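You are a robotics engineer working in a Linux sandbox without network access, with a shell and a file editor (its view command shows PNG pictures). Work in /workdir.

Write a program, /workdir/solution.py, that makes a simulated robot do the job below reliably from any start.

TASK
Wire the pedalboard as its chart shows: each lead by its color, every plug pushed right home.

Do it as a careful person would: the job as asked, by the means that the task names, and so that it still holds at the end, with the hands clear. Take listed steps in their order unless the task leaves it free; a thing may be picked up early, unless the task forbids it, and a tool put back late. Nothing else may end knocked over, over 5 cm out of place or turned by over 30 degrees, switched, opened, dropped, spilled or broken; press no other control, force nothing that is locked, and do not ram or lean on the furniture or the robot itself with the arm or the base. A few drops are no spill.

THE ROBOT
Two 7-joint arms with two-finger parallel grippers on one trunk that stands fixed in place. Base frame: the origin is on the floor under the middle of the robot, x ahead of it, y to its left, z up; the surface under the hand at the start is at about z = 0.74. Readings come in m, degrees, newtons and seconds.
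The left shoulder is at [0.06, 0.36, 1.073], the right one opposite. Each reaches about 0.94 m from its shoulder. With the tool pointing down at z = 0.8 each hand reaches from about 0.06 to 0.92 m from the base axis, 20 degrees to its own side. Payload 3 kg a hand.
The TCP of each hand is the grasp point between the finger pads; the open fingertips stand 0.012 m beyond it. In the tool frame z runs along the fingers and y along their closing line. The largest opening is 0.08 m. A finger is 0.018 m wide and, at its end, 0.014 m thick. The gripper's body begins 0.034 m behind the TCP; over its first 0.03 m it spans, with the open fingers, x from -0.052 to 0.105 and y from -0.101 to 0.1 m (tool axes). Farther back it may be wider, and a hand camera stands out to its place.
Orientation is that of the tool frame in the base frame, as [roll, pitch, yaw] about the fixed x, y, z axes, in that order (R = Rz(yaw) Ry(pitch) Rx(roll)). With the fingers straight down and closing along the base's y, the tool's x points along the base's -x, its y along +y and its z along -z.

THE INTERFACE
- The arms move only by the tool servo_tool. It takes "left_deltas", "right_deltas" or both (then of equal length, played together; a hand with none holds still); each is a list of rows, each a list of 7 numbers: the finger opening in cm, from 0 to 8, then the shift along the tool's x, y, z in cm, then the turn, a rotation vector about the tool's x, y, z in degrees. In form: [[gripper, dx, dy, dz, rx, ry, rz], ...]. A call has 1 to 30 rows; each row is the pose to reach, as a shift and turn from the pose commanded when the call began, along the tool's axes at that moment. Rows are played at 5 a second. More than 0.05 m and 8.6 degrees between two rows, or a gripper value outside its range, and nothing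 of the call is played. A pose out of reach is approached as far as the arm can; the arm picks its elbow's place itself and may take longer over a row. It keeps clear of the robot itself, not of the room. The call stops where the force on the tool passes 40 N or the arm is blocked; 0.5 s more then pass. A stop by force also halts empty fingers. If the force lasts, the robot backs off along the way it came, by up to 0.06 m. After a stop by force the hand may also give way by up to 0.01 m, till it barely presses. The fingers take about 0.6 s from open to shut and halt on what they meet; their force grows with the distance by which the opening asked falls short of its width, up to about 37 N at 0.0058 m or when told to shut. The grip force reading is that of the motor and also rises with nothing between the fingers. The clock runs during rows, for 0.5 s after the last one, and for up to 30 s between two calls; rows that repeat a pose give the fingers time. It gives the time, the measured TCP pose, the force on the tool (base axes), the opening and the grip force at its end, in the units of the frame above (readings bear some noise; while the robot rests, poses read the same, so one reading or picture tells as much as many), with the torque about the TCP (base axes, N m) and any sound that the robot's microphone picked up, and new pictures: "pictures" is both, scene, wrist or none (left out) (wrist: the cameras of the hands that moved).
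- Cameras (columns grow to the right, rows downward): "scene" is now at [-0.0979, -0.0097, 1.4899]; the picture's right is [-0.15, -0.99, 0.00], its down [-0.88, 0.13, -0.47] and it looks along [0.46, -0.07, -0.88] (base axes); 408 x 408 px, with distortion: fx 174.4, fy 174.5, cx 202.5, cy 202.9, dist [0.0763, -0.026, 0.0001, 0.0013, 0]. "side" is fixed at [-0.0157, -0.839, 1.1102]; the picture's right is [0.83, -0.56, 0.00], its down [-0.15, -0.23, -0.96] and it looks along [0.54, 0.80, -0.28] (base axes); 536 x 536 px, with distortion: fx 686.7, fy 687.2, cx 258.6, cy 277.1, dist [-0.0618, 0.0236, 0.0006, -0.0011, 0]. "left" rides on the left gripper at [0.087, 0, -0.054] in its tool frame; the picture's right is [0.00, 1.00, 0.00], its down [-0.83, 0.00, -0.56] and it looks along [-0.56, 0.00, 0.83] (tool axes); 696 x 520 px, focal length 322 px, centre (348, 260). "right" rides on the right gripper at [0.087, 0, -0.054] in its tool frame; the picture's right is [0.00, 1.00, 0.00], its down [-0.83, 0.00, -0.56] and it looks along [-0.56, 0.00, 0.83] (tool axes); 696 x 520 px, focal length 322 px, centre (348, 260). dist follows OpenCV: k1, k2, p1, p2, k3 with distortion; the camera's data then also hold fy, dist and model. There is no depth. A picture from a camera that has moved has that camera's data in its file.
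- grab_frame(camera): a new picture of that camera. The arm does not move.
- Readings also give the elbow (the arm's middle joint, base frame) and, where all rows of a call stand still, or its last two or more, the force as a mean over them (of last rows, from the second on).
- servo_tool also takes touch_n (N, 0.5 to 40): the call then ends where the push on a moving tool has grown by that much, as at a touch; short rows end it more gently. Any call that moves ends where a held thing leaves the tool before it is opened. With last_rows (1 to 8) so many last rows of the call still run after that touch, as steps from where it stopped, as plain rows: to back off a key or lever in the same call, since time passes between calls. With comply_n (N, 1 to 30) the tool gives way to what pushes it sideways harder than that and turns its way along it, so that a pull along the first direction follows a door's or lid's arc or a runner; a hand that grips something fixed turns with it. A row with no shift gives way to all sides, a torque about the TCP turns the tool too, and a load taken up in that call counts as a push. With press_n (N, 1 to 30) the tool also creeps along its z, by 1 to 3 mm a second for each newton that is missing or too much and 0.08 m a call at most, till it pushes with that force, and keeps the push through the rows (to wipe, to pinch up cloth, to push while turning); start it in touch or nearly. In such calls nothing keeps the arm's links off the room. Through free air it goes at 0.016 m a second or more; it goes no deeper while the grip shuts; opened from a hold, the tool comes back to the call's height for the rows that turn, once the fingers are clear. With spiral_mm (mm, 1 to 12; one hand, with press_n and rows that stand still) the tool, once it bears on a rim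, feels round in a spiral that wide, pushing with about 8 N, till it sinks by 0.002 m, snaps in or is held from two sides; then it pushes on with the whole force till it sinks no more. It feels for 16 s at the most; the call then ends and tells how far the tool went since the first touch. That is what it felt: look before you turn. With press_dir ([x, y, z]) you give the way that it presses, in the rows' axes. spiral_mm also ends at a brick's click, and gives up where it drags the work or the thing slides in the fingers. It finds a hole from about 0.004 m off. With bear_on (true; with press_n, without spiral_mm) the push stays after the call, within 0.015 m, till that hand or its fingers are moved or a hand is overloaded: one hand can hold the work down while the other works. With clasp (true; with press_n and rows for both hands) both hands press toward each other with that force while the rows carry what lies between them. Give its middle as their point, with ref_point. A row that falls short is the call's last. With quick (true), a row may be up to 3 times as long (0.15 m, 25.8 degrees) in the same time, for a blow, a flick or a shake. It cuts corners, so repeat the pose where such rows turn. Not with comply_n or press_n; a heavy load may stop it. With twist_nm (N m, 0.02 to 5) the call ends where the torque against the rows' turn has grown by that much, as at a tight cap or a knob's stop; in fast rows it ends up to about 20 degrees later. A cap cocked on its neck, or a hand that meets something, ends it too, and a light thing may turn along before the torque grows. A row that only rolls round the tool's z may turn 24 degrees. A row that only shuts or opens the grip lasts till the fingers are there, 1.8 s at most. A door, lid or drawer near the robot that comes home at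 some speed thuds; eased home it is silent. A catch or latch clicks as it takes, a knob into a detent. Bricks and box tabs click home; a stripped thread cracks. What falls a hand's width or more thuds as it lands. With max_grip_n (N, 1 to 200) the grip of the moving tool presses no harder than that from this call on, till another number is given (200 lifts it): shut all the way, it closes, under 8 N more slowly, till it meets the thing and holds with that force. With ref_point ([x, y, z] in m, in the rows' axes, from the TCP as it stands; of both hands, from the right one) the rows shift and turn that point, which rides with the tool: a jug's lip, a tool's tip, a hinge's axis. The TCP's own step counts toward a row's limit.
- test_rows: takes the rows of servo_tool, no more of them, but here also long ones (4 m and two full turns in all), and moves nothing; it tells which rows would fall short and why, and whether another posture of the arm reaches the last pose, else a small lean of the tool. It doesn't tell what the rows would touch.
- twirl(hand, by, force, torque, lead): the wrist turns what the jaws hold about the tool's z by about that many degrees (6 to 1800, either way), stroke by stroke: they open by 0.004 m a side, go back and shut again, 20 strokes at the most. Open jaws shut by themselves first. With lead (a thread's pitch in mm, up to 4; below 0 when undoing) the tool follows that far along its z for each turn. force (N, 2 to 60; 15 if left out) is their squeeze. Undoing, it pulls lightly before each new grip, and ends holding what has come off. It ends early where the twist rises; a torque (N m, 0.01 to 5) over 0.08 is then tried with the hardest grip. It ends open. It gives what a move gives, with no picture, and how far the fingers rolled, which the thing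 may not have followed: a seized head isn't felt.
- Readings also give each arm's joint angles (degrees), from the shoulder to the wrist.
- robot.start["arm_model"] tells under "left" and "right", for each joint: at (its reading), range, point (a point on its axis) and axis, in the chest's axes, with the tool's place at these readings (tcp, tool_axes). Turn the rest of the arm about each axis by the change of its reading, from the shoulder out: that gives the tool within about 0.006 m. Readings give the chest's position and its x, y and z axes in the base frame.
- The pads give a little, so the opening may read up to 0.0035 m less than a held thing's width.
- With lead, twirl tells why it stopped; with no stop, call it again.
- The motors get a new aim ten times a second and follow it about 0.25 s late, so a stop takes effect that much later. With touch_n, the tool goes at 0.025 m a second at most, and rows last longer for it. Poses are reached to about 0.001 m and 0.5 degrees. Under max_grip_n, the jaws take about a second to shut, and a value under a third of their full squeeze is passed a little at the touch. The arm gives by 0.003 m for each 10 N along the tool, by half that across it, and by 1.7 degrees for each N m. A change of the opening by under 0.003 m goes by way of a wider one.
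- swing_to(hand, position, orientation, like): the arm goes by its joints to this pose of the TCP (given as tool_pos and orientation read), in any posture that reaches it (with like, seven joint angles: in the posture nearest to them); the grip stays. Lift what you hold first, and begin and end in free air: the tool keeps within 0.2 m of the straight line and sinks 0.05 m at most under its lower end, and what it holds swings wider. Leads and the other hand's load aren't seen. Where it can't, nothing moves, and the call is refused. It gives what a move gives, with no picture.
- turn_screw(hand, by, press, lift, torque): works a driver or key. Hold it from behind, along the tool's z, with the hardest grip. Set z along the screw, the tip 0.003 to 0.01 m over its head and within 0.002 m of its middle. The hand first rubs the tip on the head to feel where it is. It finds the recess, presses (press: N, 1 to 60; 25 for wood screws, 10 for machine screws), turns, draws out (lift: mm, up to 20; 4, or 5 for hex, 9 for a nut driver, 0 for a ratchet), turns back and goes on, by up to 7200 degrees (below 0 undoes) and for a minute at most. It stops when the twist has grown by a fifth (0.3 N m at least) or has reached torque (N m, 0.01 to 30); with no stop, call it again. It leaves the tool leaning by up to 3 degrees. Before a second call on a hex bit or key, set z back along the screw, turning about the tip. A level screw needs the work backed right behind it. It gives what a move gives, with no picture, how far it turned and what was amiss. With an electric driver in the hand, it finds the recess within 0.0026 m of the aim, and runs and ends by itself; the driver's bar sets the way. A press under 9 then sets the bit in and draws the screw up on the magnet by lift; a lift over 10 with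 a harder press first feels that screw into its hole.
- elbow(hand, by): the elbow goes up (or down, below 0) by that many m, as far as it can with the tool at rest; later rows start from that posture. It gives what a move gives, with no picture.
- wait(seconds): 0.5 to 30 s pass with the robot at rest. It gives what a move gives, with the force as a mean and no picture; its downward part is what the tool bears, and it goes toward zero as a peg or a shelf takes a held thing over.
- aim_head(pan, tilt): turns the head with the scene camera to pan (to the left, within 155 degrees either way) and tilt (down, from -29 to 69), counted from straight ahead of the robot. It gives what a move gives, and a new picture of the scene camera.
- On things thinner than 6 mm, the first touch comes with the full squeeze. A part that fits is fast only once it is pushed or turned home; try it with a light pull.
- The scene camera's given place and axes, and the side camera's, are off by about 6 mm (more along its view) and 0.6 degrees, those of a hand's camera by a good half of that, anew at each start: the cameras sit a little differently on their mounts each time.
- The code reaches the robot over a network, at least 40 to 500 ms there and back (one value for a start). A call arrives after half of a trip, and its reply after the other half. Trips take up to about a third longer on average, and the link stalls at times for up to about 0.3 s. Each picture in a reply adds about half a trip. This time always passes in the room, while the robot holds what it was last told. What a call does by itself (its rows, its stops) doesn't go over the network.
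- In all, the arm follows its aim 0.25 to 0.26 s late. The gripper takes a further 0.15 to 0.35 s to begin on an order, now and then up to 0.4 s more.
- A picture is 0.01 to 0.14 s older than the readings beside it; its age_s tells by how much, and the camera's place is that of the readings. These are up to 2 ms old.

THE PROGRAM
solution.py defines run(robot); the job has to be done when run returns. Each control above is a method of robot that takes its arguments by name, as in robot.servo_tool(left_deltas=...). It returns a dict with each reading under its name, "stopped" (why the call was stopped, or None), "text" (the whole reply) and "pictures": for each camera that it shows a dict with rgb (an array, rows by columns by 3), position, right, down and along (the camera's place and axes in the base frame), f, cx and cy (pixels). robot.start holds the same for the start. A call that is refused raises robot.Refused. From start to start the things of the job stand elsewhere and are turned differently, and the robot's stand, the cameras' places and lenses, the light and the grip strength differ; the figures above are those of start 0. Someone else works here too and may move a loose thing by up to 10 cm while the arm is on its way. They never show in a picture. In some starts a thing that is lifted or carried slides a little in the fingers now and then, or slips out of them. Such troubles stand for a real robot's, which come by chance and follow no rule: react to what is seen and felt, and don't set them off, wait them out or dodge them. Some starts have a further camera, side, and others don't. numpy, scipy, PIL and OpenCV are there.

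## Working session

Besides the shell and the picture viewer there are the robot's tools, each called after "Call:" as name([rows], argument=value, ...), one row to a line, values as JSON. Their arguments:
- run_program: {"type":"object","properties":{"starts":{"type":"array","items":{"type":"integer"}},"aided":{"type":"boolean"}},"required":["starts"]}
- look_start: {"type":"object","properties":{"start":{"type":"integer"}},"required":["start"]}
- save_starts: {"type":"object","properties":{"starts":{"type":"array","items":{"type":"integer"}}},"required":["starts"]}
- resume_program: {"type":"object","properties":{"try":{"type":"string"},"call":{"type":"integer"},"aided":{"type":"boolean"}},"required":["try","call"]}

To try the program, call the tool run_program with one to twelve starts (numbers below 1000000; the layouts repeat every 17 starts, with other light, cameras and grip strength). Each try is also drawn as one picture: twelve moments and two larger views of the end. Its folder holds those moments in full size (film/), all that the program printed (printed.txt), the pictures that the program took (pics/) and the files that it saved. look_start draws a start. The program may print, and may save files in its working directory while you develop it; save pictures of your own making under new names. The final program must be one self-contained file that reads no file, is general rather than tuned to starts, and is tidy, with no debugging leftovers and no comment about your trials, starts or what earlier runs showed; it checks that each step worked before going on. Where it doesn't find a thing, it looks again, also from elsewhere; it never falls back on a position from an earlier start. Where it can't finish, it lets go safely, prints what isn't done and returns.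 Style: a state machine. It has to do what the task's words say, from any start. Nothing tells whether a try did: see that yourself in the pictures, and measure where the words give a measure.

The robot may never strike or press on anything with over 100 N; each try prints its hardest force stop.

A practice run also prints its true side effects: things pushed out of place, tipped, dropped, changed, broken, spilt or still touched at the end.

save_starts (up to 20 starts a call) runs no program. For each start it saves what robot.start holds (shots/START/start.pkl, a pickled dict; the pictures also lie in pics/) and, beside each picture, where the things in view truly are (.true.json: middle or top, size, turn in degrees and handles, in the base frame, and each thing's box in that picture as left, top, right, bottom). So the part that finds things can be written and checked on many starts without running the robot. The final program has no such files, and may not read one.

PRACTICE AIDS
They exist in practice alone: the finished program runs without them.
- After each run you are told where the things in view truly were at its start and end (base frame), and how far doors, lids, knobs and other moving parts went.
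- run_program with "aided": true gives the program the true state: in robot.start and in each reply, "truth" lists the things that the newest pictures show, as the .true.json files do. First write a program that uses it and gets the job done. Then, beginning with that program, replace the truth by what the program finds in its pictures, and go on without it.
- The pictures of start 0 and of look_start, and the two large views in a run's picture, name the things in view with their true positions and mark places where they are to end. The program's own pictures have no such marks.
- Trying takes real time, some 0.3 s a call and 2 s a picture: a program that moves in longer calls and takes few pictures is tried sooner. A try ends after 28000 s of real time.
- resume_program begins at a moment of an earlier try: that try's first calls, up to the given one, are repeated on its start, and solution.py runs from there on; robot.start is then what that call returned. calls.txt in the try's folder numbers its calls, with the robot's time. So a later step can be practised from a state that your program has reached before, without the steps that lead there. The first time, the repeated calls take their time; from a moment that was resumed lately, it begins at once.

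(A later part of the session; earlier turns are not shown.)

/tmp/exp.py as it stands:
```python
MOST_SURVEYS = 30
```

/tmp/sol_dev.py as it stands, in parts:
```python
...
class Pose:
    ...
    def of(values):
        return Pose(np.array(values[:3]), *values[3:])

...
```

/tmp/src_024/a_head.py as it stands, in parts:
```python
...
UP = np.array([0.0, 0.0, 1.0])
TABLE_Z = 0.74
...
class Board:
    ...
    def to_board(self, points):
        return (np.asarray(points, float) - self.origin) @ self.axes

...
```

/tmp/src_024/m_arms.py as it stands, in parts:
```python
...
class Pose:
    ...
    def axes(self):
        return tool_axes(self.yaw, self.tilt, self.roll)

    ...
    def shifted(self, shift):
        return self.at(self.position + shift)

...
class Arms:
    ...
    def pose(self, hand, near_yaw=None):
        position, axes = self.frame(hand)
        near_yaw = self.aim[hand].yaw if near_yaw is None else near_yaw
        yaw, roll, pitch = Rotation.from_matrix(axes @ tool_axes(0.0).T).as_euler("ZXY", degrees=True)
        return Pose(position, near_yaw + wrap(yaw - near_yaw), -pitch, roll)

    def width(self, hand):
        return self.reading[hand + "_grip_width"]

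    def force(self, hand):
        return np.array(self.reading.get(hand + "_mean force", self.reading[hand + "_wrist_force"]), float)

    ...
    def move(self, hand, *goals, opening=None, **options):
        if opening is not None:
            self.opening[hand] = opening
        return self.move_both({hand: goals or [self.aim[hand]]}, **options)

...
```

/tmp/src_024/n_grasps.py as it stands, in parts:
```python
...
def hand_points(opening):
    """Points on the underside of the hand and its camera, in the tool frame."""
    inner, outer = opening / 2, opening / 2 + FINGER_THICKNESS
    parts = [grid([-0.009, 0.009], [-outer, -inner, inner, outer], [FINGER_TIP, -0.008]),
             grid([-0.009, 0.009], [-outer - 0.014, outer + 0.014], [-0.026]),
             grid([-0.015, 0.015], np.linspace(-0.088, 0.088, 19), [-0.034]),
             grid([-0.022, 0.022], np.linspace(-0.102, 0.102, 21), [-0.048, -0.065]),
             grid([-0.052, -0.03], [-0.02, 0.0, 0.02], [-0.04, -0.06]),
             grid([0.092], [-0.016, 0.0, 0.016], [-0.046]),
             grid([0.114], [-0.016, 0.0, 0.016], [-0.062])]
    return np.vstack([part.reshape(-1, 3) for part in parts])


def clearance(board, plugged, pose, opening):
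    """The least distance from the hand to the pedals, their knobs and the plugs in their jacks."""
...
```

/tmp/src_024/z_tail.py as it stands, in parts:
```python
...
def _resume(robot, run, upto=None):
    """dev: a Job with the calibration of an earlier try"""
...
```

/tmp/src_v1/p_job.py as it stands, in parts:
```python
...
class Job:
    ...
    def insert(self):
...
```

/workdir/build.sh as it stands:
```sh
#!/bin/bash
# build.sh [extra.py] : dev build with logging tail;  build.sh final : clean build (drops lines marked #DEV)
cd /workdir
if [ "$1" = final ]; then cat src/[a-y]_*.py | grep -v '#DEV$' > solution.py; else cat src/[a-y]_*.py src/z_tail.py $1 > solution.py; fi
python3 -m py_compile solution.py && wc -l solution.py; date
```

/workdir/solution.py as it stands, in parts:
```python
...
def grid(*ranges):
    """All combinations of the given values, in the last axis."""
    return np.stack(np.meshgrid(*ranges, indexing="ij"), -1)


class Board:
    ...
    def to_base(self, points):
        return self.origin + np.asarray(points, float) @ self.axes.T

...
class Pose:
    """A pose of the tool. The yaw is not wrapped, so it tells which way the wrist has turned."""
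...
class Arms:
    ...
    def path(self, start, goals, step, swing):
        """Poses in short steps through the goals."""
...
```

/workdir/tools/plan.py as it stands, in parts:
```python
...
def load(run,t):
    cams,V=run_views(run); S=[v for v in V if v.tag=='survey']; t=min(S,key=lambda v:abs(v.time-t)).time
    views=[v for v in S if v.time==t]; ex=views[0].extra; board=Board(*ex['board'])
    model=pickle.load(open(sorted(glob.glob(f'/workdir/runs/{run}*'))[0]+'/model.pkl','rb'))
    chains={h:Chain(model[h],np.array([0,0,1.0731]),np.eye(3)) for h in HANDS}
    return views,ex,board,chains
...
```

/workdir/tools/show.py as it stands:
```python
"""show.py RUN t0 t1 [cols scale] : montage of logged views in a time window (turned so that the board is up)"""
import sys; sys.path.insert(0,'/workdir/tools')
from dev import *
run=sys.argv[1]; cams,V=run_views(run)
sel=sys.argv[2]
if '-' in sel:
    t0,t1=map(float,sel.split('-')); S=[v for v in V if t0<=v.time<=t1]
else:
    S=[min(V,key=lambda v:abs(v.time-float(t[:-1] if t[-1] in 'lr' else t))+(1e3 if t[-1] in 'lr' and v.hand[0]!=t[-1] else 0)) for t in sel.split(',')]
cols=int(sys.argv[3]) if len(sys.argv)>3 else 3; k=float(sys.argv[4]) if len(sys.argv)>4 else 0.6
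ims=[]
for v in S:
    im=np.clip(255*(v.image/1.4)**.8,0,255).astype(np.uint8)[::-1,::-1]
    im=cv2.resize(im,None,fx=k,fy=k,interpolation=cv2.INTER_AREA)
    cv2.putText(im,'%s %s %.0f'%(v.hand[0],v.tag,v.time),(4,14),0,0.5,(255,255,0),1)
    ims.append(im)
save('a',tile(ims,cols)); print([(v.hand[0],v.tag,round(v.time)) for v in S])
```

```bash
cd /workdir && awk '/== approach t=365/,/== approach t=594/' runs/024_start84/log.txt | cut -c1-200 | grep -v "jacks\|seats\|^   [a-z]* [0-9]* (d"; head -12 runs/024_start84/log.txt; python3 tools/show.py 024_start84 370-400 2 0.8
```

```text
== approach t=365
  >> left red 6 True (d142 y111 h6 yaw81 p0 s0.77) [body skew0 tilt4 open25 behind2 z14 cost0.0]
== measure_plug t=372
   fit (d143 y111 h17 yaw79 p-51 s1.00) [body skew0 tilt-15 open25 behind2 z22 cost0.0]
== take t=375
   down False [0.6 0.1 0.3] [0.  0.1 0.4]
   shut 0.0 [  2.    0.    7.1 -36.2] [0.  0.2 3. ]
== put_back t=388
== failed t=391
== withdraw t=391
   risen True over 0.00
== survey t=397
   order ['red', 'purple', 'blue', 'white', 'orange']
== approach t=405
  >> right red 6 True (d140 y111 h6 yaw91 p0 s1.00) [body skew0 tilt4 open25 behind2 z17 cost2.5]
== measure_plug t=412
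   fit (d139 y111 h6 yaw91 p-1 s1.00) [body skew0 tilt3 open25 behind2 z17 cost2.5]
== take t=416
   down False [ 0.  -0.  -0.1] [ 0.2  0.2 -0.7]
   shut 10.0 [ 2.   0.  11.7 -4.1] [-0.1 -0.1  0.5]
== lift t=426
   lifted True 10.0 over 0.00 [0.2 0.1 0.2]
   hold [ 1.6 -0.1 11.2 -3.4] 0.91
== carry t=430
   conveyed True 10.0 [-0.5 -0.3 -0.7]
== line_up t=438
   hold [ 1.8 -0.1 11.2 -2.7] 0.91
== enter t=440
   push 8.0 [4.  0.  0.3] [-4.5 -2.2  1.1]  False
== push_home t=448
   push 30.0 [10.1  0.2 -0.1] [-19.1  -6.1   6. ] snap False
== release t=452
== withdraw t=454
   risen True over 0.00
== survey t=459
   order ['purple', 'blue', 'white', 'orange']
== approach t=467
  >> left purple 9 True (d83 y133 h6 yaw89 p0 s1.00) [body skew24 tilt24 open35 behind1 z16 cost2.2]
== measure_plug t=474
   fit (d83 y131 h5 yaw89 p0 s1.00) [body skew24 tilt24 open35 behind1 z16 cost2.2]
== take t=478
   down True [-0.5 -0.4 10.9] [-0.6 -0.7  0.5]
== failed t=485
== withdraw t=485
   risen True over 0.00
== survey t=491
   order ['purple', 'blue', 'white', 'orange']
== approach t=499
  >> left purple 9 True (d83 y132 h6 yaw89 p0 s1.00) [body skew58 tilt4 open62 behind-2 z14 cost2.3]
== measure_plug t=506
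   fit (d83 y130 h5 yaw90 p0 s1.00) [body skew43 tilt24 open44 behind-0 z16 cost2.3]
== take t=510
   down False [ 1.2 -0.9 -0.9] [ 0.1  0.1 -0.3]
   shut 9.8 [  2.5   0.   12.8 -24.2] [-0.1  0.1  0.2]
== lift t=525
   lifted True 9.8 over 0.00 [-0.1  0.1  0.3]
   hold [  4.6   0.2  14.  -24.3] 0.55
== carry t=529
   via [-85.  170.  378.8] tail [-138.3  150.7] 107 c2.8 low [ -60. -118.] 0
   conveyed True 9.8 [0.3 0.3 0.4]
== line_up t=561
   hold [  3.3   0.2  13.1 -24.3] 0.64
== enter t=563
   push 8.0 [ 3.2 -0.1  0.5] [-7.2  0.6  0.5]  False
   spiral 7.7 [-7.2 -0.3 -0.2] snap
== push_home t=576
   push 30.0 [ 9.3 -0.5 -0.3] [-15.6   4.2   0.9]  False
== release t=581
== withdraw t=583
   risen True over 0.00
== survey t=587
   order ['purple', 'blue', 'white', 'orange']
== approach t=594
== find_board t=0
   row 10.9
== calibrate t=4
left 0.19 32 [663.  -23.9 785.9] -3.455355926194987 [-3.8 -0.9 -2.2]
right 0.26 33 [663.1 -24.  786. ] -3.563026872582573 [ 2.2 -1.4  2.4]
== study_chart t=41
== survey t=51
   jacks [[0, 1, 2, 3, 4], [7, 8, 9, 10, 11, 12, 13]] 0.19 [-0.4  0.3 -0.1] 0.07
   seats {}
   order ['green', 'red', 'purple', 'blue', 'white', 'orange']
   green 10 (d94 y-35 h6 yaw-87 p0 s1.00) 6.2 [body skew-43 tilt4 open47 behind-0 z17 cost3.2]
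   green 11 (d94 y-35 h6 yaw-87 p0 s1.00) 8.5 [body skew-43 tilt4 open47 behind-0 z17 cost3.2]
[('l', 'measure_plug', 373), ('l', 'measure_plug', 375), ('l', 'withdraw', 397)]
```

View /workdir/view/a.png

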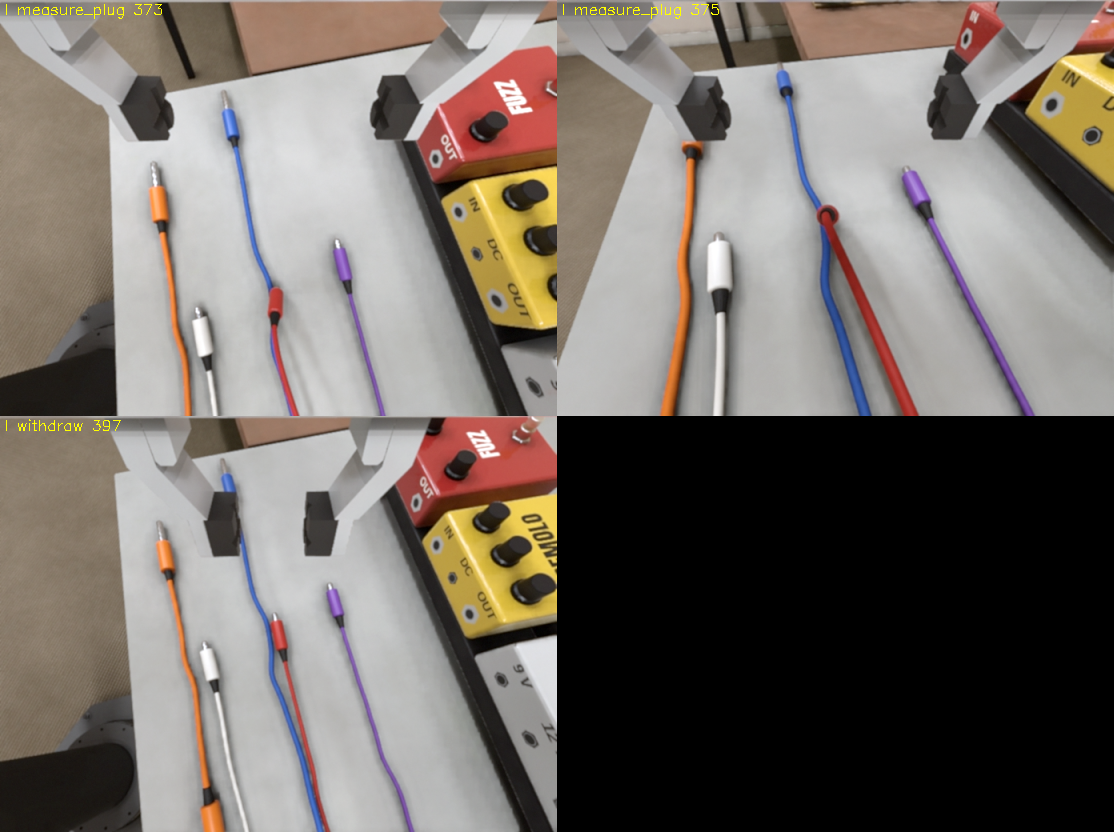

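```bash
cd /workdir && awk '$2>470 && $2<492' runs/024_start84/calls.txt; awk '$2>410 && $2<432' runs/024_start74/calls.txt; cat tools/state.py; sed -n 1,80p src/a_head.py
```

```text
157 472.2 s swing_to
158 474.2 s swing_to
159 475.4 s servo_tool
160 478.2 s servo_tool
161 481.2 s servo_tool
162 483.6 s servo_tool
163 485.4 s servo_tool
164 491.4 s servo_tool
118 414.0 s swing_to
119 415.4 s swing_to
120 416.7 s servo_tool
121 419.4 s servo_tool
122 423.1 s servo_tool
123 425.6 s servo_tool
124 427.6 s servo_tool
import sys,pickle,glob,numpy as np
run=sorted(glob.glob(f'/workdir/runs/{sys.argv[1]}*'))[0]; t=float(sys.argv[2]) if len(sys.argv)>2 else 1e9
L=pickle.load(open(run+'/views.pkl','rb')); S={}
for c in L:
    S[c['hand']]=dict(given=[x.tolist() for x in c['given']],white=c['white'].tolist(),error=c['error'].tolist())
    if c['extra'].get('wiring') and (c['time']<=t or 'board' not in S): S.update(board=list(map(float,c['extra']['board'])),wiring=c['extra']['wiring'],plugged=c['extra']['plugged'])
import os
S['arm_model']=pickle.load(open(run+'/model.pkl','rb')) if os.path.exists(run+'/model.pkl') else pickle.load(open('/workdir/shots/%s/start.pkl'%run.split('start')[-1],'rb'))['arm_model']
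print('_STATE =',S)
"""Wire a pedalboard as its chart shows.

A state machine calibrates the hand cameras on the jacks, reads the chart, and then, plug by
plug, looks at the table, picks a plug up, measures how it sits in the fingers and pushes it
home. Lengths are in metres and angles in degrees.
"""
import collections
import functools
import itertools
from dataclasses import dataclass, replace

import cv2
import numpy as np
from scipy import ndimage
from scipy.optimize import least_squares
from scipy.spatial.distance import cdist
from scipy.spatial.transform import Rotation

HANDS = ("left", "right")
UP = np.array([0.0, 0.0, 1.0])
TABLE_Z = 0.74


# ---------------------------------------------------------------- the things of the job

@dataclass(frozen=True)
class PlugShape:
    """A plug along its axis: a black cone at the cable, a coloured body, a metal pin.

    `play` is how far it may seem to stand out of its jack when it is home.
    """
    body: float
    radius: float
    pin: float
    pin_radius: float
    cable_radius: float
    rounding: float
    play: float
    cone: float = 0.0109
    cone_radius: float = 0.00403


AUDIO = PlugShape(0.034, 0.0067, 0.029, 0.0032, 0.00223, 0.00135, 0.0015)
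DC = PlugShape(0.027, 0.00547, 0.009, 0.00275, 0.00162, 0.0007, 0.0022)
LEAD_SHAPE = {"orange": AUDIO, "blue": AUDIO, "green": AUDIO, "white": DC, "purple": DC, "red": DC}
CABLE_LENGTH = {"orange": 0.18, "blue": 0.31, "green": 0.18, "white": 0.30, "purple": 0.30, "red": 0.37}
HUE = {"red": 0.0, "orange": 24.0, "yellow": 47.0, "green": 125.0, "blue": 218.0, "purple": 272.0}

# The board's frame has its origin at the middle jack, x into the pedals and y to the left.
JACKS = (("fuzz in", 0.256, AUDIO), ("fuzz out", 0.194, AUDIO),
         ("tremolo in", 0.149, AUDIO), ("tremolo DC", 0.118, DC), ("tremolo out", 0.087, AUDIO),
         ("9 V", 0.038, DC), ("12 V", 0.0, DC), ("18 V", -0.038, DC),
         ("chorus in", -0.087, AUDIO), ("chorus DC", -0.118, DC), ("chorus out", -0.149, AUDIO),
         ("delay in", -0.194, AUDIO), ("delay DC", -0.225, DC), ("delay out", -0.256, AUDIO))
JACK_Y = np.array([jack[1] for jack in JACKS])
JACK_HEIGHT = 0.046
SINKS_IN = 0.0018
PEDALS = (("red", 0.225), ("yellow", 0.118), ("blue", -0.118), ("green", -0.225))
PEDAL_TOP = 0.020
KNOB_TOP = 0.036


# ---------------------------------------------------------------- geometry

def turn(axis, angle):
    cos, sin = np.cos(np.radians(angle)), np.sin(np.radians(angle))
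    return np.array({"x": [[1, 0, 0], [0, cos, -sin], [0, sin, cos]],
                     "y": [[cos, 0, sin], [0, 1, 0], [-sin, 0, cos]],
                     "z": [[cos, -sin, 0], [sin, cos, 0], [0, 0, 1]]}[axis])


def tool_axes(yaw, tilt=0.0, roll=0.0):
    """Fingers down, the camera looking towards `yaw`; tilt swings the fingers forward."""
    return turn("z", yaw) @ turn("x", roll) @ turn("y", -tilt) @ np.diag([-1.0, 1.0, -1.0])


def direction(yaw, pitch=0.0):
    yaw, pitch = np.radians(yaw), np.radians(pitch)
    return np.array([np.cos(yaw) * np.cos(pitch), np.sin(yaw) * np.cos(pitch), np.sin(pitch)])
```

```bash
cd /workdir && (python3 tools/state.py 024_start84 478; cat <<'E'
def run(robot):
    j = _resume(robot, None)
    a = j.arms; h = 'left'
    a.aim[h] = a.pose(h, 60.0)
    print('start', j.board.to_board(a.pose(h).position) * 1000, a.pose(h), a.reading[h + '_joint angles'], a.reading[h + '_elbow'], a.width(h))
    for k in range(14):
        a.move(h, a.aim[h].shifted(-0.0015 * UP), rest=3)
        r = a.reading
        f = a.force(h); t = np.array(r[h + '_wrist_torque'])
        print(k, '%.1f' % (1000 * (a.pose(h).position[2] - TABLE_Z)), 'F', f, 'T', np.round(t, 2).tolist(), 'tool F', a.pose(h).axes.T @ f, 'tool T', np.round(a.pose(h).axes.T @ t, 2).tolist(), 'clear %.1f' % (1000 * clearance(j.board, j.plugged, a.pose(h), a.width(h))), r['stopped'])
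        if np.linalg.norm(f) > 8: break
    robot.grab_frame(camera='scene'); robot.grab_frame(camera='left'); robot.grab_frame(camera='right')
E
) > /tmp/exp2.py && ./build.sh /tmp/exp2.py
```

```text
2188 solution.py
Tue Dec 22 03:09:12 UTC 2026
```

Call:
resume_program(try="024_start84", call=162)

```text
start 84: the program ran to its end; ended at 510 s after 16 calls; force stops 0; side effects: pedalboard is still touched; picture: runs/025_start84/film.png
truly, at the start (base frame, m): orange lead middle [0.448, 0.085, 0.744]; orange plug middle [0.443, 0.21, 0.747], turned 2.0 degrees; orange plug middle [0.45, -0.039, 0.747], turned -179.0 degrees; white lead middle [0.472, -0.087, 0.743]; white plug middle [0.463, 0.084, 0.745], turned -178.0 degrees; white plug middle [0.483, -0.258, 0.745], turned 4.0 degrees; blue lead middle [0.522, 0.089, 0.743]; blue plug middle [0.522, 0.279, 0.747], turned 139.0 degrees; blue plug middle [0.521, -0.1, 0.747], turned 134.0 degrees; red lead middle [0.61, 0.073, 0.743]; red plug middle [0.611, 0.279, 0.745], turned 179.0 degrees; red plug middle [0.61, -0.133, 0.745], turned 1.0 degrees; green lead middle [0.566, 0.061, 0.744]; green plug middle [0.567, 0.185, 0.747], turned 179.0 degrees; green plug middle [0.567, -0.064, 0.747], turned 1.0 degrees; purple lead middle [0.585, -0.061, 0.743]
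truly, at the end (base frame, m): orange lead middle [0.448, 0.085, 0.744]; orange plug middle [0.443, 0.21, 0.747], turned 2.0 degrees; orange plug middle [0.45, -0.039, 0.747], turned -179.0 degrees; white lead middle [0.474, -0.087, 0.743]; white plug middle [0.467, 0.084, 0.746], turned -177.0 degrees; white plug middle [0.488, -0.258, 0.746], turned 4.0 degrees; blue lead middle [0.523, 0.087, 0.743]; blue plug middle [0.522, 0.277, 0.747], turned 116.0 degrees; blue plug middle [0.521, -0.102, 0.747], turned 53.0 degrees; red lead middle [0.529, -0.116, 0.75]; red plug middle [0.633, -0.247, 0.786], turned -101.0 degrees; red plug middle [0.516, 0.081, 0.745], turned 173.0 degrees; green lead middle [0.57, -0.192, 0.778]; green plug middle [0.647, -0.172, 0.786], turned 85.0 degrees; green plug middle [0.645, -0.217, 0.786], turned -96.0 degrees; purple lead middle [0.583, -0.061, 0.743]
start [-84.9 124.3  -7.8] Pose(position=array([0.6, 0.1, 0.8]), yaw=np.float64(61.89999999999998), tilt=np.float64(23.699999999999996), roll=np.float64(1.2722218725854067e-14)) [53.0, 38.3, -23.4, 116.6, -18.3, 31.3, 111.8] [0.2396, 0.1794, 1.2751] 0.0344
0 37.2 F [0.1 0.  0.3] T [-0.02, -0.01, 0.0] tool F [-0.2 -0.1 -0.2] tool T [0.02, 0.01, -0.01] clear 9.8 None
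1 35.6 F [0.  0.1 0.3] T [-0.03, 0.0, 0.0] tool F [-0.2  0.  -0.3] tool T [0.01, 0.03, -0.01] clear 8.3 None
2 34.2 F [-0.  -0.2 -0.2] T [0.0, -0.01, -0.01] tool F [ 0.3 -0.1  0.1] tool T [0.01, -0.0, 0.01] clear 7.3 None
3 32.1 F [-0.2  0.3 -0.4] T [0.02, -0.01, 0.0] tool F [-0.   0.3  0.4] tool T [-0.0, -0.02, 0.0] clear 6.4 None
4 31.4 F [ 0.1 -0.1 -0.1] T [0.03, 0.01, 0.01] tool F [ 0.1 -0.1  0.1] tool T [-0.03, -0.02, 0.0] clear 5.8 None
5 29.0 F [0.1 0.  0.1] T [0.04, 0.0, -0.02] tool F [-0.1 -0.1 -0. ] tool T [-0.01, -0.04, 0.03] clear 5.3 None
6 28.2 F [-0.4  0.2  0.4] T [-0.01, -0.08, 0.0] tool F [-0.2  0.5 -0.4] tool T [0.07, -0.03, -0.03] clear 5.2 None
7 27.3 F [-1.3  0.3  1.5] T [-0.04, -0.18, -0.06] tool F [-0.3  1.3 -1.5] tool T [0.19, -0.05, -0.02] clear 5.8 None
8 26.6 F [-3.2 -0.3  3.2] T [-0.15, -0.38, -0.18] tool F [ 0.3  2.6 -3.6] tool T [0.44, -0.05, -0.0] clear 5.7 None
9 26.0 F [-2.9  1.5  5.5] T [-0.28, -0.54, -0.1] tool F [-2.2  3.2 -5.1] tool T [0.6, -0.01, -0.16] clear 5.8 None
10 25.2 F [-3.8  1.3  7. ] T [-0.38, -0.71, -0.07] tool F [-2.3  3.7 -6.8] tool T [0.76, -0.0, -0.27] clear 5.8 None
```

```bash
cd /workdir && python3 - <<'E'
import re
p='src/n_grasps.py'; s=open(p).read()
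s=s.replace("""             grid([-0.022, 0.022], np.linspace(-0.102, 0.102, 21), [-0.048, -0.065]),
""","""             grid([-0.022, 0.022], np.linspace(-0.102, 0.102, 21), [-0.048, -0.065]),
             *(grid(np.linspace(-x, x, 7), [-y, y], [z]) for x, y, z in np.linspace([0.015, 0.088, -0.034], [0.022, 0.102, -0.048], 5)),
""")
open(p,'w').write(s)
E
./build.sh /tmp/exp.py; cat tools/dev.py | head -50; python3 - <<'E'
import sys; sys.path.insert(0,'/workdir/tools'); sys.path.insert(0,'/workdir')
import solution as S, numpy as np
b=S.Board(0.663,-0.024,0.786,-3.5)
for z in (32,30,29,28.2,27.3,26,25,16):
    p=S.Pose(b.to_base([-0.0849,0.1243,z/1000-0.046]),61.9,23.7)
    print(z, round(1000*S.clearance(b,{},p,0.0344),1))
E
```

```text
2177 solution.py
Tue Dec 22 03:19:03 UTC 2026
import sys,glob,pickle,json,time
import numpy as np
src=''.join(open(f).read() for f in sorted(glob.glob('/workdir/src/[a-y]_*.py')))
tail=open('/workdir/src/z_tail.py').read(); src+='\nnp.set_printoptions(precision=1, suppress=True, linewidth=200)\nQUIET=[False]\ndef dev(*a):\n    if not QUIET[0]: print(*a)\n'+tail[tail.index('def plug_text'):tail.index('_move_both = ')]
open('/tmp/sol_dev.py','w').write(src); sys.path.insert(0,'/tmp')
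from sol_dev import *
def old_views(path):
    L=pickle.load(open(path,'rb')); cams={}; V=[]
    for c in L:
        h=c['hand']
        if h not in cams: cams[h]=Camera(c,*c['tcp'])
        v=View(cams[h],c['rgb'],*c['tcp'],c['width']); v.hand=h; V.append(v)
    return cams,V
def save(name,im):
    if im.dtype!=np.uint8: im=np.clip(im*160,0,255).astype(np.uint8)
    cv2.imwrite('/workdir/view/'+name+'.png',im[:,:,::-1] if im.ndim==3 else im)
def tile(ims,cols):
    H=max(i.shape[0] for i in ims);W=max(i.shape[1] for i in ims)
    ims=[np.pad(i,((0,H-i.shape[0]),(0,W-i.shape[1]),(0,0))) for i in ims]
    while len(ims)%cols: ims.append(ims[0]*0)
    return np.vstack([np.hstack(ims[i:i+cols]) for i in range(0,len(ims),cols)])
def run_views(run,final=True):
    run=sorted(glob.glob(f'/workdir/runs/{run}*'),key=len)[0]
    L=pickle.load(open(run+'/views.pkl','rb')); files={}
    for f in glob.glob(run+'/pics/*.png'):
        if f.endswith(('left.png','right.png')):
            im=np.ascontiguousarray(cv2.imread(f)[:,:,::-1]); files[int(im.sum())]=(f,im)
    cams={};V=[]
    for c in L:
        h=c['hand']
        if h not in cams:
            k=Camera.__new__(Camera); k.f=322.4; k.centre=np.array([347.5,259.5]); k.given_place,k.given_axes=c['given']; k.white=c['white']; k.correct(c['error']); cams[h]=k
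        if final: cams[h].white=c['white']; cams[h].correct(c['error'])
    for c in L:
        f,im=files[c['sum']]
        v=View(cams[c['hand']],im,c['tcp'],c['axes'],c['opening']); v.hand=c['hand']; v.tag=c['tag']; v.file=f; v.time=c['time']; v.extra=c.get('extra',{}); V.append(v)
    return cams,V
def draw_plug(im,v,p,col=(0,255,255),k=1):
    a,b=v.project(np.array([p.root,p.tip]))*k
    cv2.line(im,tuple(map(int,a)),tuple(map(int,b)),col,1); cv2.circle(im,tuple(map(int,b)),3,col,1)
def held_pose(v,held):
    a,d,p=held; c=v.tcp+v.axes@[-a,0,d]; ax=v.axes@np.array([-np.cos(np.radians(p)),0,-np.sin(np.radians(p))]); return c,ax
def zoom(v,shape,c,ax,k=5,half=(34,60),gain=None,col=(0,255,255)):
    u=v.project(c+ax*0.002); x0,y0=int(u[0])-half[0],int(u[1])-half[1]-8
    im=np.pad(v.rgb,((200,200),(200,200),(0,0)))[y0+200:y0+2*half[1]+200,x0+200:x0+2*half[0]+200].astype(np.float32)/v.camera.white
    im=np.clip(255*(im/1.2)**.7,0,255).astype(np.uint8)
    im=cv2.resize(im,None,fx=k,fy=k,interpolation=cv2.INTER_CUBIC)
    n=unit(np.cross(ax,UP)); m=np.cross(ax,n); t=np.linspace(0,2*np.pi,24)[:,None]; h=shape.body/2
    for s,r in ((h,shape.radius),(-h,shape.radius),(-h,shape.cone_radius),(-h-shape.cone,shape.cable_radius),(h+shape.pin,shape.pin_radius)):
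        for p in (v.project(c+s*ax+r*(np.cos(t)*n+np.sin(t)*m))-[x0,y0]+.5)*k: cv2.circle(im,(int(p[0]),int(p[1])),1,col,-1)
32 5.8
30 4.7
29 4.1
28.2 3.6
27.3 2.9
26 1.9
25 1.6
16 -2.6
```

```bash
cd /workdir && cat > /tmp/contacts.py <<'E'
import sys,re,glob,pickle; sys.path.insert(0,'/workdir/tools')
from dev import *
import sol_dev as S
E=[]
for run in sorted(glob.glob('/workdir/runs/01[6789]_*')+glob.glob('/workdir/runs/024_*')):
    try: L=pickle.load(open(run+'/views.pkl','rb'))
    except Exception: continue
    txt=open(run+'/log.txt').read()
    for m in re.finditer(r'== take t=(\d+)\n\s+down (\w+) \[(.*?)\]',txt):
        t=float(m[1]); off=np.array(list(map(float,m[3].split())))/1000
        c=next((c for c in L if c['time']>t+2 and c['extra'].get('grasp')),None)
        if c is None: continue
        g=c['extra']['grasp']; prev=[k for k in L if k['time']<=t+0.6][-1]
        E.append((run[-11:],t,c['hand'],m[2]=='True',off,g,prev['extra']['board'],prev['extra']['plugged']))
pickle.dump(E,open('/tmp/contacts.pkl','wb'))
rows=[]
for run,t,h,st,off,g,b,pl in E:
    b=Board(*b); p=Pose.of(np.array(g[1:8][:6])); q=p.shifted(off)
    cl=clearance(b,pl,q,g[7])
    if g[0]!='seated' and (cl<0.007 or off[2]>0.005): rows.append((round(1000*cl,1),run,t,h,st,round(off[2]*1000,1),g[0],'yaw %.0f tilt %.0f'%(p.yaw-b.yaw,p.tilt),(b.to_board(p.position)*1000).round().tolist()))
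for r in sorted(rows): print(*r)
E
python3 /tmp/contacts.py
```

```text
-4.5 024_start78 1418.0 left False -0.3 body yaw 79 tilt 13 [-124.0, 219.0, -31.0]
-2.6 024_start74 857.0 right False 0.7 body yaw -86 tilt 2 [-110.0, -230.0, -32.0]
-2.2 017_start31 1006.0 right True 4.0 body yaw 36 tilt 24 [-82.0, -63.0, -30.0]
-2.0 017_start31 1138.0 left False -0.8 body yaw 51 tilt 16 [-100.0, -58.0, -30.0]
-1.9 017_start31 1186.0 right True 2.6 body yaw 77 tilt 18 [-104.0, -61.0, -30.0]
-1.7 017_start31 1580.0 right False 1.2 body yaw 54 tilt 11 [-104.0, -63.0, -31.0]
-1.6 017_start27 706.0 left True 0.5 body yaw -117 tilt 4 [-117.0, -111.0, -29.0]
-1.6 017_start31 1286.0 right False 0.7 body yaw 79 tilt 15 [-102.0, -61.0, -28.0]
-1.4 017_start31 1364.0 right False 1.2 body yaw 78 tilt 13 [-104.0, -62.0, -29.0]
-1.1 017_start31 1060.0 left False 0.7 body yaw 51 tilt 14 [-97.0, -59.0, -29.0]
-1.0 024_start76 217.0 right False 1.1 body yaw -43 tilt 14 [-95.0, -228.0, -31.0]
-0.7 017_start19 811.0 left False -0.8 body yaw -82 tilt 24 [-99.0, -64.0, -30.0]
-0.6 017_start27 654.0 left False 0.0 body yaw 29 tilt 11 [-82.0, -64.0, -31.0]
-0.6 024_start74 1378.0 left True 3.1 body yaw -86 tilt 9 [-120.0, 26.0, -31.0]
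-0.5 017_start26 237.0 right False -0.2 body yaw 95 tilt 0 [-125.0, 35.0, -32.0]
-0.5 017_start27 507.0 left False 0.6 body yaw 29 tilt 2 [-92.0, -67.0, -32.0]
-0.4 024_start78 1231.0 left True 2.9 body yaw -83 tilt 4 [-119.0, 25.0, -32.0]
-0.3 017_start32 1637.0 left True 1.8 body yaw 64 tilt 17 [-111.0, 19.0, -30.0]
-0.1 017_start26 556.0 left False -0.5 body yaw 49 tilt 14 [-88.0, -138.0, -30.0]
0.1 016_start26 289.0 right False 0.7 body yaw 93 tilt 2 [-126.0, 35.0, -29.0]
0.3 017_start31 1236.0 left False 0.4 body yaw 53 tilt 18 [-104.0, -60.0, -28.0]
0.8 017_start27 277.0 left True 5.5 body yaw 58 tilt 23 [-81.0, 180.0, -30.0]
1.0 024_start81 911.0 right False 0.6 body yaw 75 tilt 23 [-98.0, 222.0, -30.0]
1.2 017_start28 538.0 right False 0.5 body yaw -83 tilt 2 [-130.0, -128.0, -32.0]
1.9 017_start26 322.0 right False 0.5 body yaw -61 tilt 3 [-90.0, -324.0, -32.0]
1.9 019_start52 243.0 right True 12.8 body yaw 78 tilt 23 [-95.0, 281.0, -30.0]
1.9 024_start84 938.0 left True 6.0 body yaw 73 tilt 23 [-93.0, 219.0, -30.0]
2.0 024_start74 79.0 left False 0.4 body yaw 24 tilt 24 [-42.0, 256.0, -30.0]
2.2 024_start62 661.0 right False -0.3 body yaw 93 tilt 3 [-138.0, 114.0, -32.0]
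2.3 018_start37 403.0 left False 0.0 body yaw -87 tilt 1 [-135.0, -227.0, -32.0]
2.4 024_start76 73.0 left False 0.2 body yaw -141 tilt 4 [-91.0, 17.0, -29.0]
2.8 017_start23 551.0 right True 7.8 body yaw 62 tilt 24 [-85.0, 96.0, -30.0]
2.9 017_start19 152.0 left False -0.8 body yaw 7 tilt 14 [-48.0, -58.0, -31.0]
3.0 024_start84 478.0 left True 10.9 body yaw 65 tilt 24 [-85.0, 125.0, -30.0]
3.1 018_start38 435.0 right False -0.1 body yaw -71 tilt 13 [-105.0, -125.0, -31.0]
3.1 019_start58 348.0 right False 0.8 body yaw -25 tilt 23 [-86.0, -230.0, -30.0]
3.2 019_start52 797.0 right False 0.3 body yaw -102 tilt 3 [-144.0, -190.0, -32.0]
3.2 024_start74 419.0 left True 10.1 body yaw 71 tilt 23 [-90.0, 276.0, -30.0]
3.3 018_start40 269.0 left True 11.0 body yaw 67 tilt 23 [-86.0, 277.0, -30.0]
3.3 019_start58 405.0 left True 14.3 body yaw 69 tilt 24 [-86.0, 241.0, -30.0]
3.4 018_start49 280.0 left False 0.1 body yaw -103 tilt 3 [-108.0, -242.0, -32.0]
3.7 017_start32 1948.0 left True 1.8 body yaw 59 tilt -8 [-118.0, 11.0, -28.0]
3.7 018_start50 82.0 left False -0.3 body yaw 93 tilt 3 [-107.0, 192.0, -32.0]
3.7 019_start59 530.0 left False 0.2 body yaw -100 tilt 3 [-145.0, -159.0, -32.0]
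3.8 017_start32 1795.0 right False 0.5 body yaw 57 tilt -9 [-119.0, 10.0, -28.0]
3.9 017_start23 106.0 left False 0.8 body yaw -97 tilt 3 [-109.0, 25.0, -29.0]
3.9 017_start24 386.0 left False 0.6 body yaw 60 tilt 1 [-116.0, 93.0, -29.0]
4.0 016_start28 68.0 right False 1.7 body yaw 122 tilt 3 [-86.0, 251.0, -32.0]
4.1 019_start67 74.0 left False 0.3 body yaw 93 tilt 3 [-108.0, 192.0, -32.0]
4.2 017_start23 255.0 left True 12.3 body yaw 67 tilt 24 [-86.0, 276.0, -30.0]
4.2 017_start31 1414.0 left True 7.9 body yaw 88 tilt 19 [-106.0, -75.0, -27.0]
4.3 017_start20 526.0 left False 0.4 body yaw 80 tilt 2 [-108.0, 232.0, -29.0]
4.3 019_start65 490.0 left False 0.5 body yaw 76 tilt 2 [-109.0, 143.0, -32.0]
4.3 024_start69 230.0 right False 1.3 body yaw -103 tilt 3 [-145.0, -190.0, -32.0]
4.4 018_start49 240.0 right False -0.5 rake yaw 0 tilt 24 [-24.0, 57.0, -30.0]
4.8 016_start29 1191.0 right False 0.8 body yaw 91 tilt -2 [-134.0, 138.0, -32.0]
4.8 024_start84 74.0 right False 0.6 body yaw 94 tilt 4 [-108.0, 192.0, -32.0]
4.9 019_start50 81.0 left False 0.1 body yaw 94 tilt 3 [-109.0, 192.0, -32.0]
4.9 024_start78 298.0 left False -0.6 body yaw -94 tilt 3 [-72.0, -299.0, -32.0]
5.1 017_start23 1175.0 left False -0.6 cable yaw -93 tilt 4 [-145.0, -87.0, -32.0]
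5.2 017_start24 293.0 left False -0.3 body yaw -129 tilt 3 [-102.0, -158.0, -32.0]
5.2 017_start28 68.0 right False 0.8 body yaw 122 tilt 3 [-87.0, 253.0, -32.0]
5.2 018_start40 119.0 left False -0.2 body yaw -96 tilt 3 [-108.0, 24.0, -29.0]
5.3 018_start43 72.0 left False 1.2 body yaw 95 tilt 3 [-110.0, 177.0, -32.0]
5.3 024_start69 744.0 right False -0.6 body yaw -64 tilt 2 [-138.0, -238.0, -32.0]
5.4 024_start62 241.0 right False 0.6 body yaw 122 tilt 3 [-86.0, 250.0, -32.0]
5.5 018_start43 885.0 left False -0.7 body yaw 78 tilt 3 [-110.0, 226.0, -32.0]
5.5 024_start70 124.0 right False 1.0 body yaw -41 tilt 4 [-87.0, 37.0, -29.0]
5.7 017_start32 1695.0 right False 1.3 body yaw 39 tilt 2 [-110.0, 20.0, -29.0]
6.1 016_start29 148.0 right False -0.6 body yaw 7 tilt 7 [-57.0, 39.0, -31.0]
6.2 017_start31 911.0 right False 0.1 body yaw 15 tilt 5 [-86.0, -73.0, -29.0]
6.4 019_start62 299.0 right False 0.2 body yaw 122 tilt 2 [-88.0, 254.0, -32.0]
6.5 016_start23 111.0 left False -0.1 body yaw -92 tilt 2 [-109.0, 25.0, -29.0]
6.6 018_start50 409.0 left False -0.2 body yaw 33 tilt 4 [-79.0, 132.0, -32.0]
6.7 024_start76 521.0 left False 1.0 body yaw 75 tilt -15 [-146.0, 40.0, -28.0]
6.8 017_start32 1376.0 left False -0.3 body yaw 78 tilt -4 [-139.0, 9.0, -29.0]
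6.8 018_start48 431.0 right False -0.9 body yaw 134 tilt 3 [-99.0, 88.0, -32.0]
6.8 019_start51 713.0 right False -0.6 body yaw -82 tilt 2 [-107.0, -287.0, -32.0]
6.8 019_start59 363.0 right False 0.1 body yaw 27 tilt 14 [-61.0, 122.0, -30.0]
6.9 016_start28 346.0 right False -0.4 body yaw -86 tilt 2 [-111.0, -4.0, -32.0]
7.0 016_start20 117.0 left True 2.7 body yaw 89 tilt 2 [-109.0, 157.0, -29.0]
7.0 017_start26 1503.0 left False -0.1 body yaw -22 tilt -1 [-100.0, -130.0, -29.0]
9.4 017_start26 1037.0 right True 10.8 body yaw 54 tilt 4 [-102.0, -135.0, -31.0]
9.6 017_start31 1653.0 left True 13.2 body yaw 56 tilt 10 [-110.0, -66.0, -31.0]
9.8 017_start31 970.0 left True 21.5 body yaw 32 tilt 24 [-81.0, -64.0, -30.0]
10.8 017_start26 1685.0 right True 11.0 body yaw 53 tilt 13 [-101.0, -126.0, -31.0]
13.0 017_start26 521.0 right True 13.2 body yaw 33 tilt 3 [-87.0, -137.0, -32.0]
13.4 017_start31 1622.0 right True 7.1 body yaw 3 tilt 0 [-105.0, -60.0, -30.0]
13.6 017_start31 1737.0 left True 9.2 body yaw 35 tilt 3 [-115.0, -70.0, -29.0]
15.5 017_start33 571.0 right True 9.9 body yaw 22 tilt 0 [-98.0, -40.0, -30.0]
16.3 017_start31 1107.0 right True 8.9 body yaw 28 tilt 14 [-101.0, -61.0, -28.0]
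16.6 017_start26 1930.0 right True 11.0 body yaw 53 tilt 24 [-119.0, -113.0, -29.0]
17.7 017_start31 1450.0 right True 15.3 body yaw 32 tilt 5 [-103.0, -63.0, -29.0]
18.0 017_start31 1482.0 left True 16.1 body yaw 33 tilt 6 [-104.0, -64.0, -29.0]
```

```bash
cd /workdir && cat > /tmp/c2.py <<'E'
import sys,pickle; sys.path.insert(0,'/workdir/tools')
from dev import *
for run,t,h,st,off,g,b,pl in pickle.load(open('/tmp/contacts.pkl','rb')):
    if g[0]=='seated': continue
    b=Board(*b); p=Pose.of(np.array(g[1:8][:6])); q=p.shifted(off)
    line=b.to_base(grid([0.0],np.arange(-0.275,0.275,0.001),[0.020]).reshape(-1,3))
    T=(line-q.position)@q.axes*1000
    out=[]
    for x in (-22,-15,0,15,22):
        i=np.abs(T[:,0]-x).argmin()
        if abs(T[i,0]-x)<1 and abs(T[i,1])<115 and T[i,2]<-20: out.append('x%d:(%.0f,%.0f)'%(x,abs(T[i,1]),T[i,2]))
    if out: print(st,'%5.1f'%(off[2]*1000),run,t,h[0],'yaw %.0f tilt %.0f'%(p.yaw-b.yaw,p.tilt),*out)
E
python3 /tmp/c2.py | sort | cut -c1-170
```

```text
False   0.0 018_start38 77.0 r yaw -91 tilt 3 x22:(115,-53)
False   0.0 018_start49 816.0 l yaw -76 tilt 2 x-22:(111,-51) x-15:(113,-52)
False   0.1 017_start19 277.0 r yaw -32 tilt 24 x-22:(115,-45)
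False   0.1 017_start26 391.0 l yaw 96 tilt 2 x0:(114,-52) x15:(112,-52) x22:(111,-53)
False   0.1 018_start49 280.0 l yaw -103 tilt 3 x0:(110,-52) x15:(107,-53) x22:(106,-53)
False   0.1 019_start50 81.0 l yaw 94 tilt 3 x-22:(110,-51) x-15:(110,-51) x0:(109,-52) x15:(107,-53) x22:(107,-53)
False   0.2 018_start44 441.0 l yaw 83 tilt 3 x-22:(114,-50) x-15:(115,-51)
False   0.2 018_start49 1233.0 l yaw 77 tilt 3 x-22:(115,-51)
False   0.2 024_start76 73.0 l yaw -141 tilt 4 x22:(113,-50)
False   0.3 019_start67 74.0 l yaw 93 tilt 3 x-22:(108,-50) x-15:(108,-51) x0:(107,-52) x15:(106,-52) x22:(106,-53)
False   0.4 017_start20 526.0 l yaw 80 tilt 2 x-22:(106,-48) x-15:(108,-48) x0:(110,-49) x15:(113,-49) x22:(114,-50)
False   0.4 017_start23 583.0 l yaw 37 tilt 4 x-22:(115,-50)
False   0.4 019_start58 70.0 l yaw 93 tilt 3 x0:(114,-51) x15:(114,-52) x22:(113,-53)
False   0.4 024_start74 79.0 l yaw 24 tilt 24 x-22:(99,-44)
False   0.5 017_start26 322.0 r yaw -61 tilt 3 x0:(104,-51) x15:(112,-52)
False   0.5 019_start65 490.0 l yaw 76 tilt 2 x-22:(106,-51) x-15:(108,-51) x0:(112,-52)
False   0.6 024_start81 911.0 r yaw 75 tilt 23 x-22:(100,-44) x-15:(103,-47) x0:(107,-53) x15:(111,-60) x22:(113,-62)
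False   0.6 024_start84 74.0 r yaw 94 tilt 4 x-22:(110,-50) x-15:(109,-50) x0:(108,-51) x15:(107,-52) x22:(107,-53)
False   0.7 017_start31 1286.0 r yaw 79 tilt 15 x-22:(103,-43) x-15:(104,-45) x0:(107,-49) x15:(110,-53) x22:(112,-55)
False   0.7 019_start56 696.0 l yaw 61 tilt 3 x-22:(111,-50)
False   0.7 024_start51 490.0 r yaw -80 tilt 4 x-22:(111,-50) x-15:(112,-50) x0:(115,-51)
False   0.7 024_start74 857.0 r yaw -86 tilt 2 x-22:(108,-50) x-15:(109,-51) x0:(110,-51) x15:(111,-52) x22:(112,-52)
False   0.8 017_start23 106.0 l yaw -97 tilt 3 x-22:(111,-47) x-15:(111,-48) x0:(109,-48) x15:(107,-49) x22:(106,-50)
False   1.0 024_start70 124.0 r yaw -41 tilt 4 x-22:(110,-47)
False   1.2 017_start31 1364.0 r yaw 78 tilt 13 x-22:(104,-44) x-15:(105,-46) x0:(108,-49) x15:(112,-53) x22:(113,-54)
False   1.2 018_start43 72.0 l yaw 95 tilt 3 x-22:(111,-50) x-15:(111,-50) x0:(109,-51) x15:(108,-51) x22:(107,-52)
False  -0.1 016_start23 111.0 l yaw -92 tilt 2 x-22:(110,-49) x-15:(110,-49) x0:(109,-49) x15:(109,-50) x22:(109,-50)
False  -0.1 018_start38 435.0 r yaw -71 tilt 13 x-22:(106,-47) x-15:(109,-49) x0:(114,-52)
False  -0.1 018_start40 504.0 r yaw 57 tilt 4 x-22:(112,-50)
False  -0.2 018_start40 119.0 l yaw -96 tilt 3 x-22:(112,-48) x-15:(111,-49) x0:(110,-49) x15:(108,-50) x22:(107,-50)
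False  -0.2 018_start50 409.0 l yaw 33 tilt 4 x-22:(115,-51)
False  -0.3 017_start24 293.0 l yaw -129 tilt 3 x15:(114,-53) x22:(109,-53)
False  -0.3 018_start38 260.0 r yaw 84 tilt 1 x-22:(114,-49) x-15:(114,-49)
False  -0.3 018_start50 82.0 l yaw 93 tilt 3 x-22:(108,-51) x-15:(108,-51) x0:(107,-52) x15:(106,-53) x22:(106,-54)
False  -0.3 019_start64 1183.0 r yaw 79 tilt 3 x-22:(114,-51)
False  -0.4 016_start28 346.0 r yaw -86 tilt 2 x-22:(109,-52) x-15:(109,-52) x0:(111,-52) x15:(112,-53) x22:(112,-53)
False  -0.5 017_start26 556.0 l yaw 49 tilt 14 x-22:(109,-47)
False  -0.6 019_start51 713.0 r yaw -82 tilt 2 x0:(110,-53) x15:(112,-53) x22:(113,-53)
False  -0.6 019_start51 75.0 r yaw 36 tilt 24 x-22:(114,-45)
False  -0.7 018_start43 885.0 l yaw 78 tilt 3 x-22:(108,-51) x-15:(109,-52) x0:(112,-53)
False  -0.8 017_start19 811.0 l yaw -82 tilt 24 x-22:(100,-45) x-15:(101,-49) x0:(104,-55) x15:(106,-62) x22:(107,-65)
False  -0.8 018_start49 635.0 l yaw 56 tilt 4 x-22:(113,-51)
False  -0.9 018_start48 431.0 r yaw 134 tilt 3 x22:(112,-54)
False  -1.2 017_start31 246.0 l yaw -101 tilt 3 x15:(114,-54) x22:(113,-54)
True   2.6 017_start31 1186.0 r yaw 77 tilt 18 x-22:(104,-43) x-15:(106,-45) x0:(110,-50) x15:(113,-55)
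True   2.7 016_start20 117.0 l yaw 89 tilt 2 x-22:(109,-46) x-15:(109,-46) x0:(109,-47) x15:(109,-47) x22:(109,-47)
True   3.0 017_start20 115.0 r yaw 87 tilt 3 x-22:(109,-45) x-15:(109,-46) x0:(110,-46) x15:(111,-47) x22:(111,-47)
True   5.5 017_start27 277.0 l yaw 58 tilt 23 x-22:(93,-39) x-15:(97,-42) x0:(108,-48)
True   6.0 024_start84 938.0 l yaw 73 tilt 23 x-22:(96,-38) x-15:(99,-41) x0:(104,-47) x15:(109,-54) x22:(111,-57)
True   7.8 017_start23 551.0 r yaw 62 tilt 24 x-22:(92,-36) x-15:(96,-39) x0:(105,-46) x15:(114,-53)
True   7.9 017_start31 1414.0 l yaw 88 tilt 19 x-22:(105,-34) x-15:(105,-36) x0:(106,-42) x15:(106,-47) x22:(106,-49)
True  -0.2 017_start28 290.0 r yaw -85 tilt 3 x-22:(109,-51) x-15:(110,-51) x0:(111,-52) x15:(112,-53) x22:(113,-53)
True  10.1 024_start74 419.0 l yaw 71 tilt 23 x-22:(94,-34) x-15:(96,-37) x0:(102,-43) x15:(107,-49) x22:(110,-52)
True  10.8 017_start26 1037.0 r yaw 54 tilt 4 x-22:(112,-38)
True  10.9 024_start84 478.0 l yaw 65 tilt 24 x-22:(91,-33) x-15:(94,-36) x0:(101,-42) x15:(109,-49) x22:(113,-52)
True  11.0 017_start26 1685.0 r yaw 53 tilt 13 x-22:(115,-36)
True  11.0 018_start40 269.0 l yaw 67 tilt 23 x-22:(91,-33) x-15:(94,-36) x0:(101,-42) x15:(108,-49) x22:(112,-52)
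True  12.3 017_start23 255.0 l yaw 67 tilt 24 x-22:(90,-31) x-15:(94,-34) x0:(101,-41) x15:(108,-47) x22:(112,-51)
True  12.8 019_start52 243.0 r yaw 78 tilt 23 x-22:(95,-31) x-15:(96,-34) x0:(100,-40) x15:(103,-47) x22:(105,-50)
True  14.3 019_start58 405.0 l yaw 69 tilt 24 x-22:(88,-29) x-15:(91,-32) x0:(98,-39) x15:(104,-45) x22:(107,-48)
```

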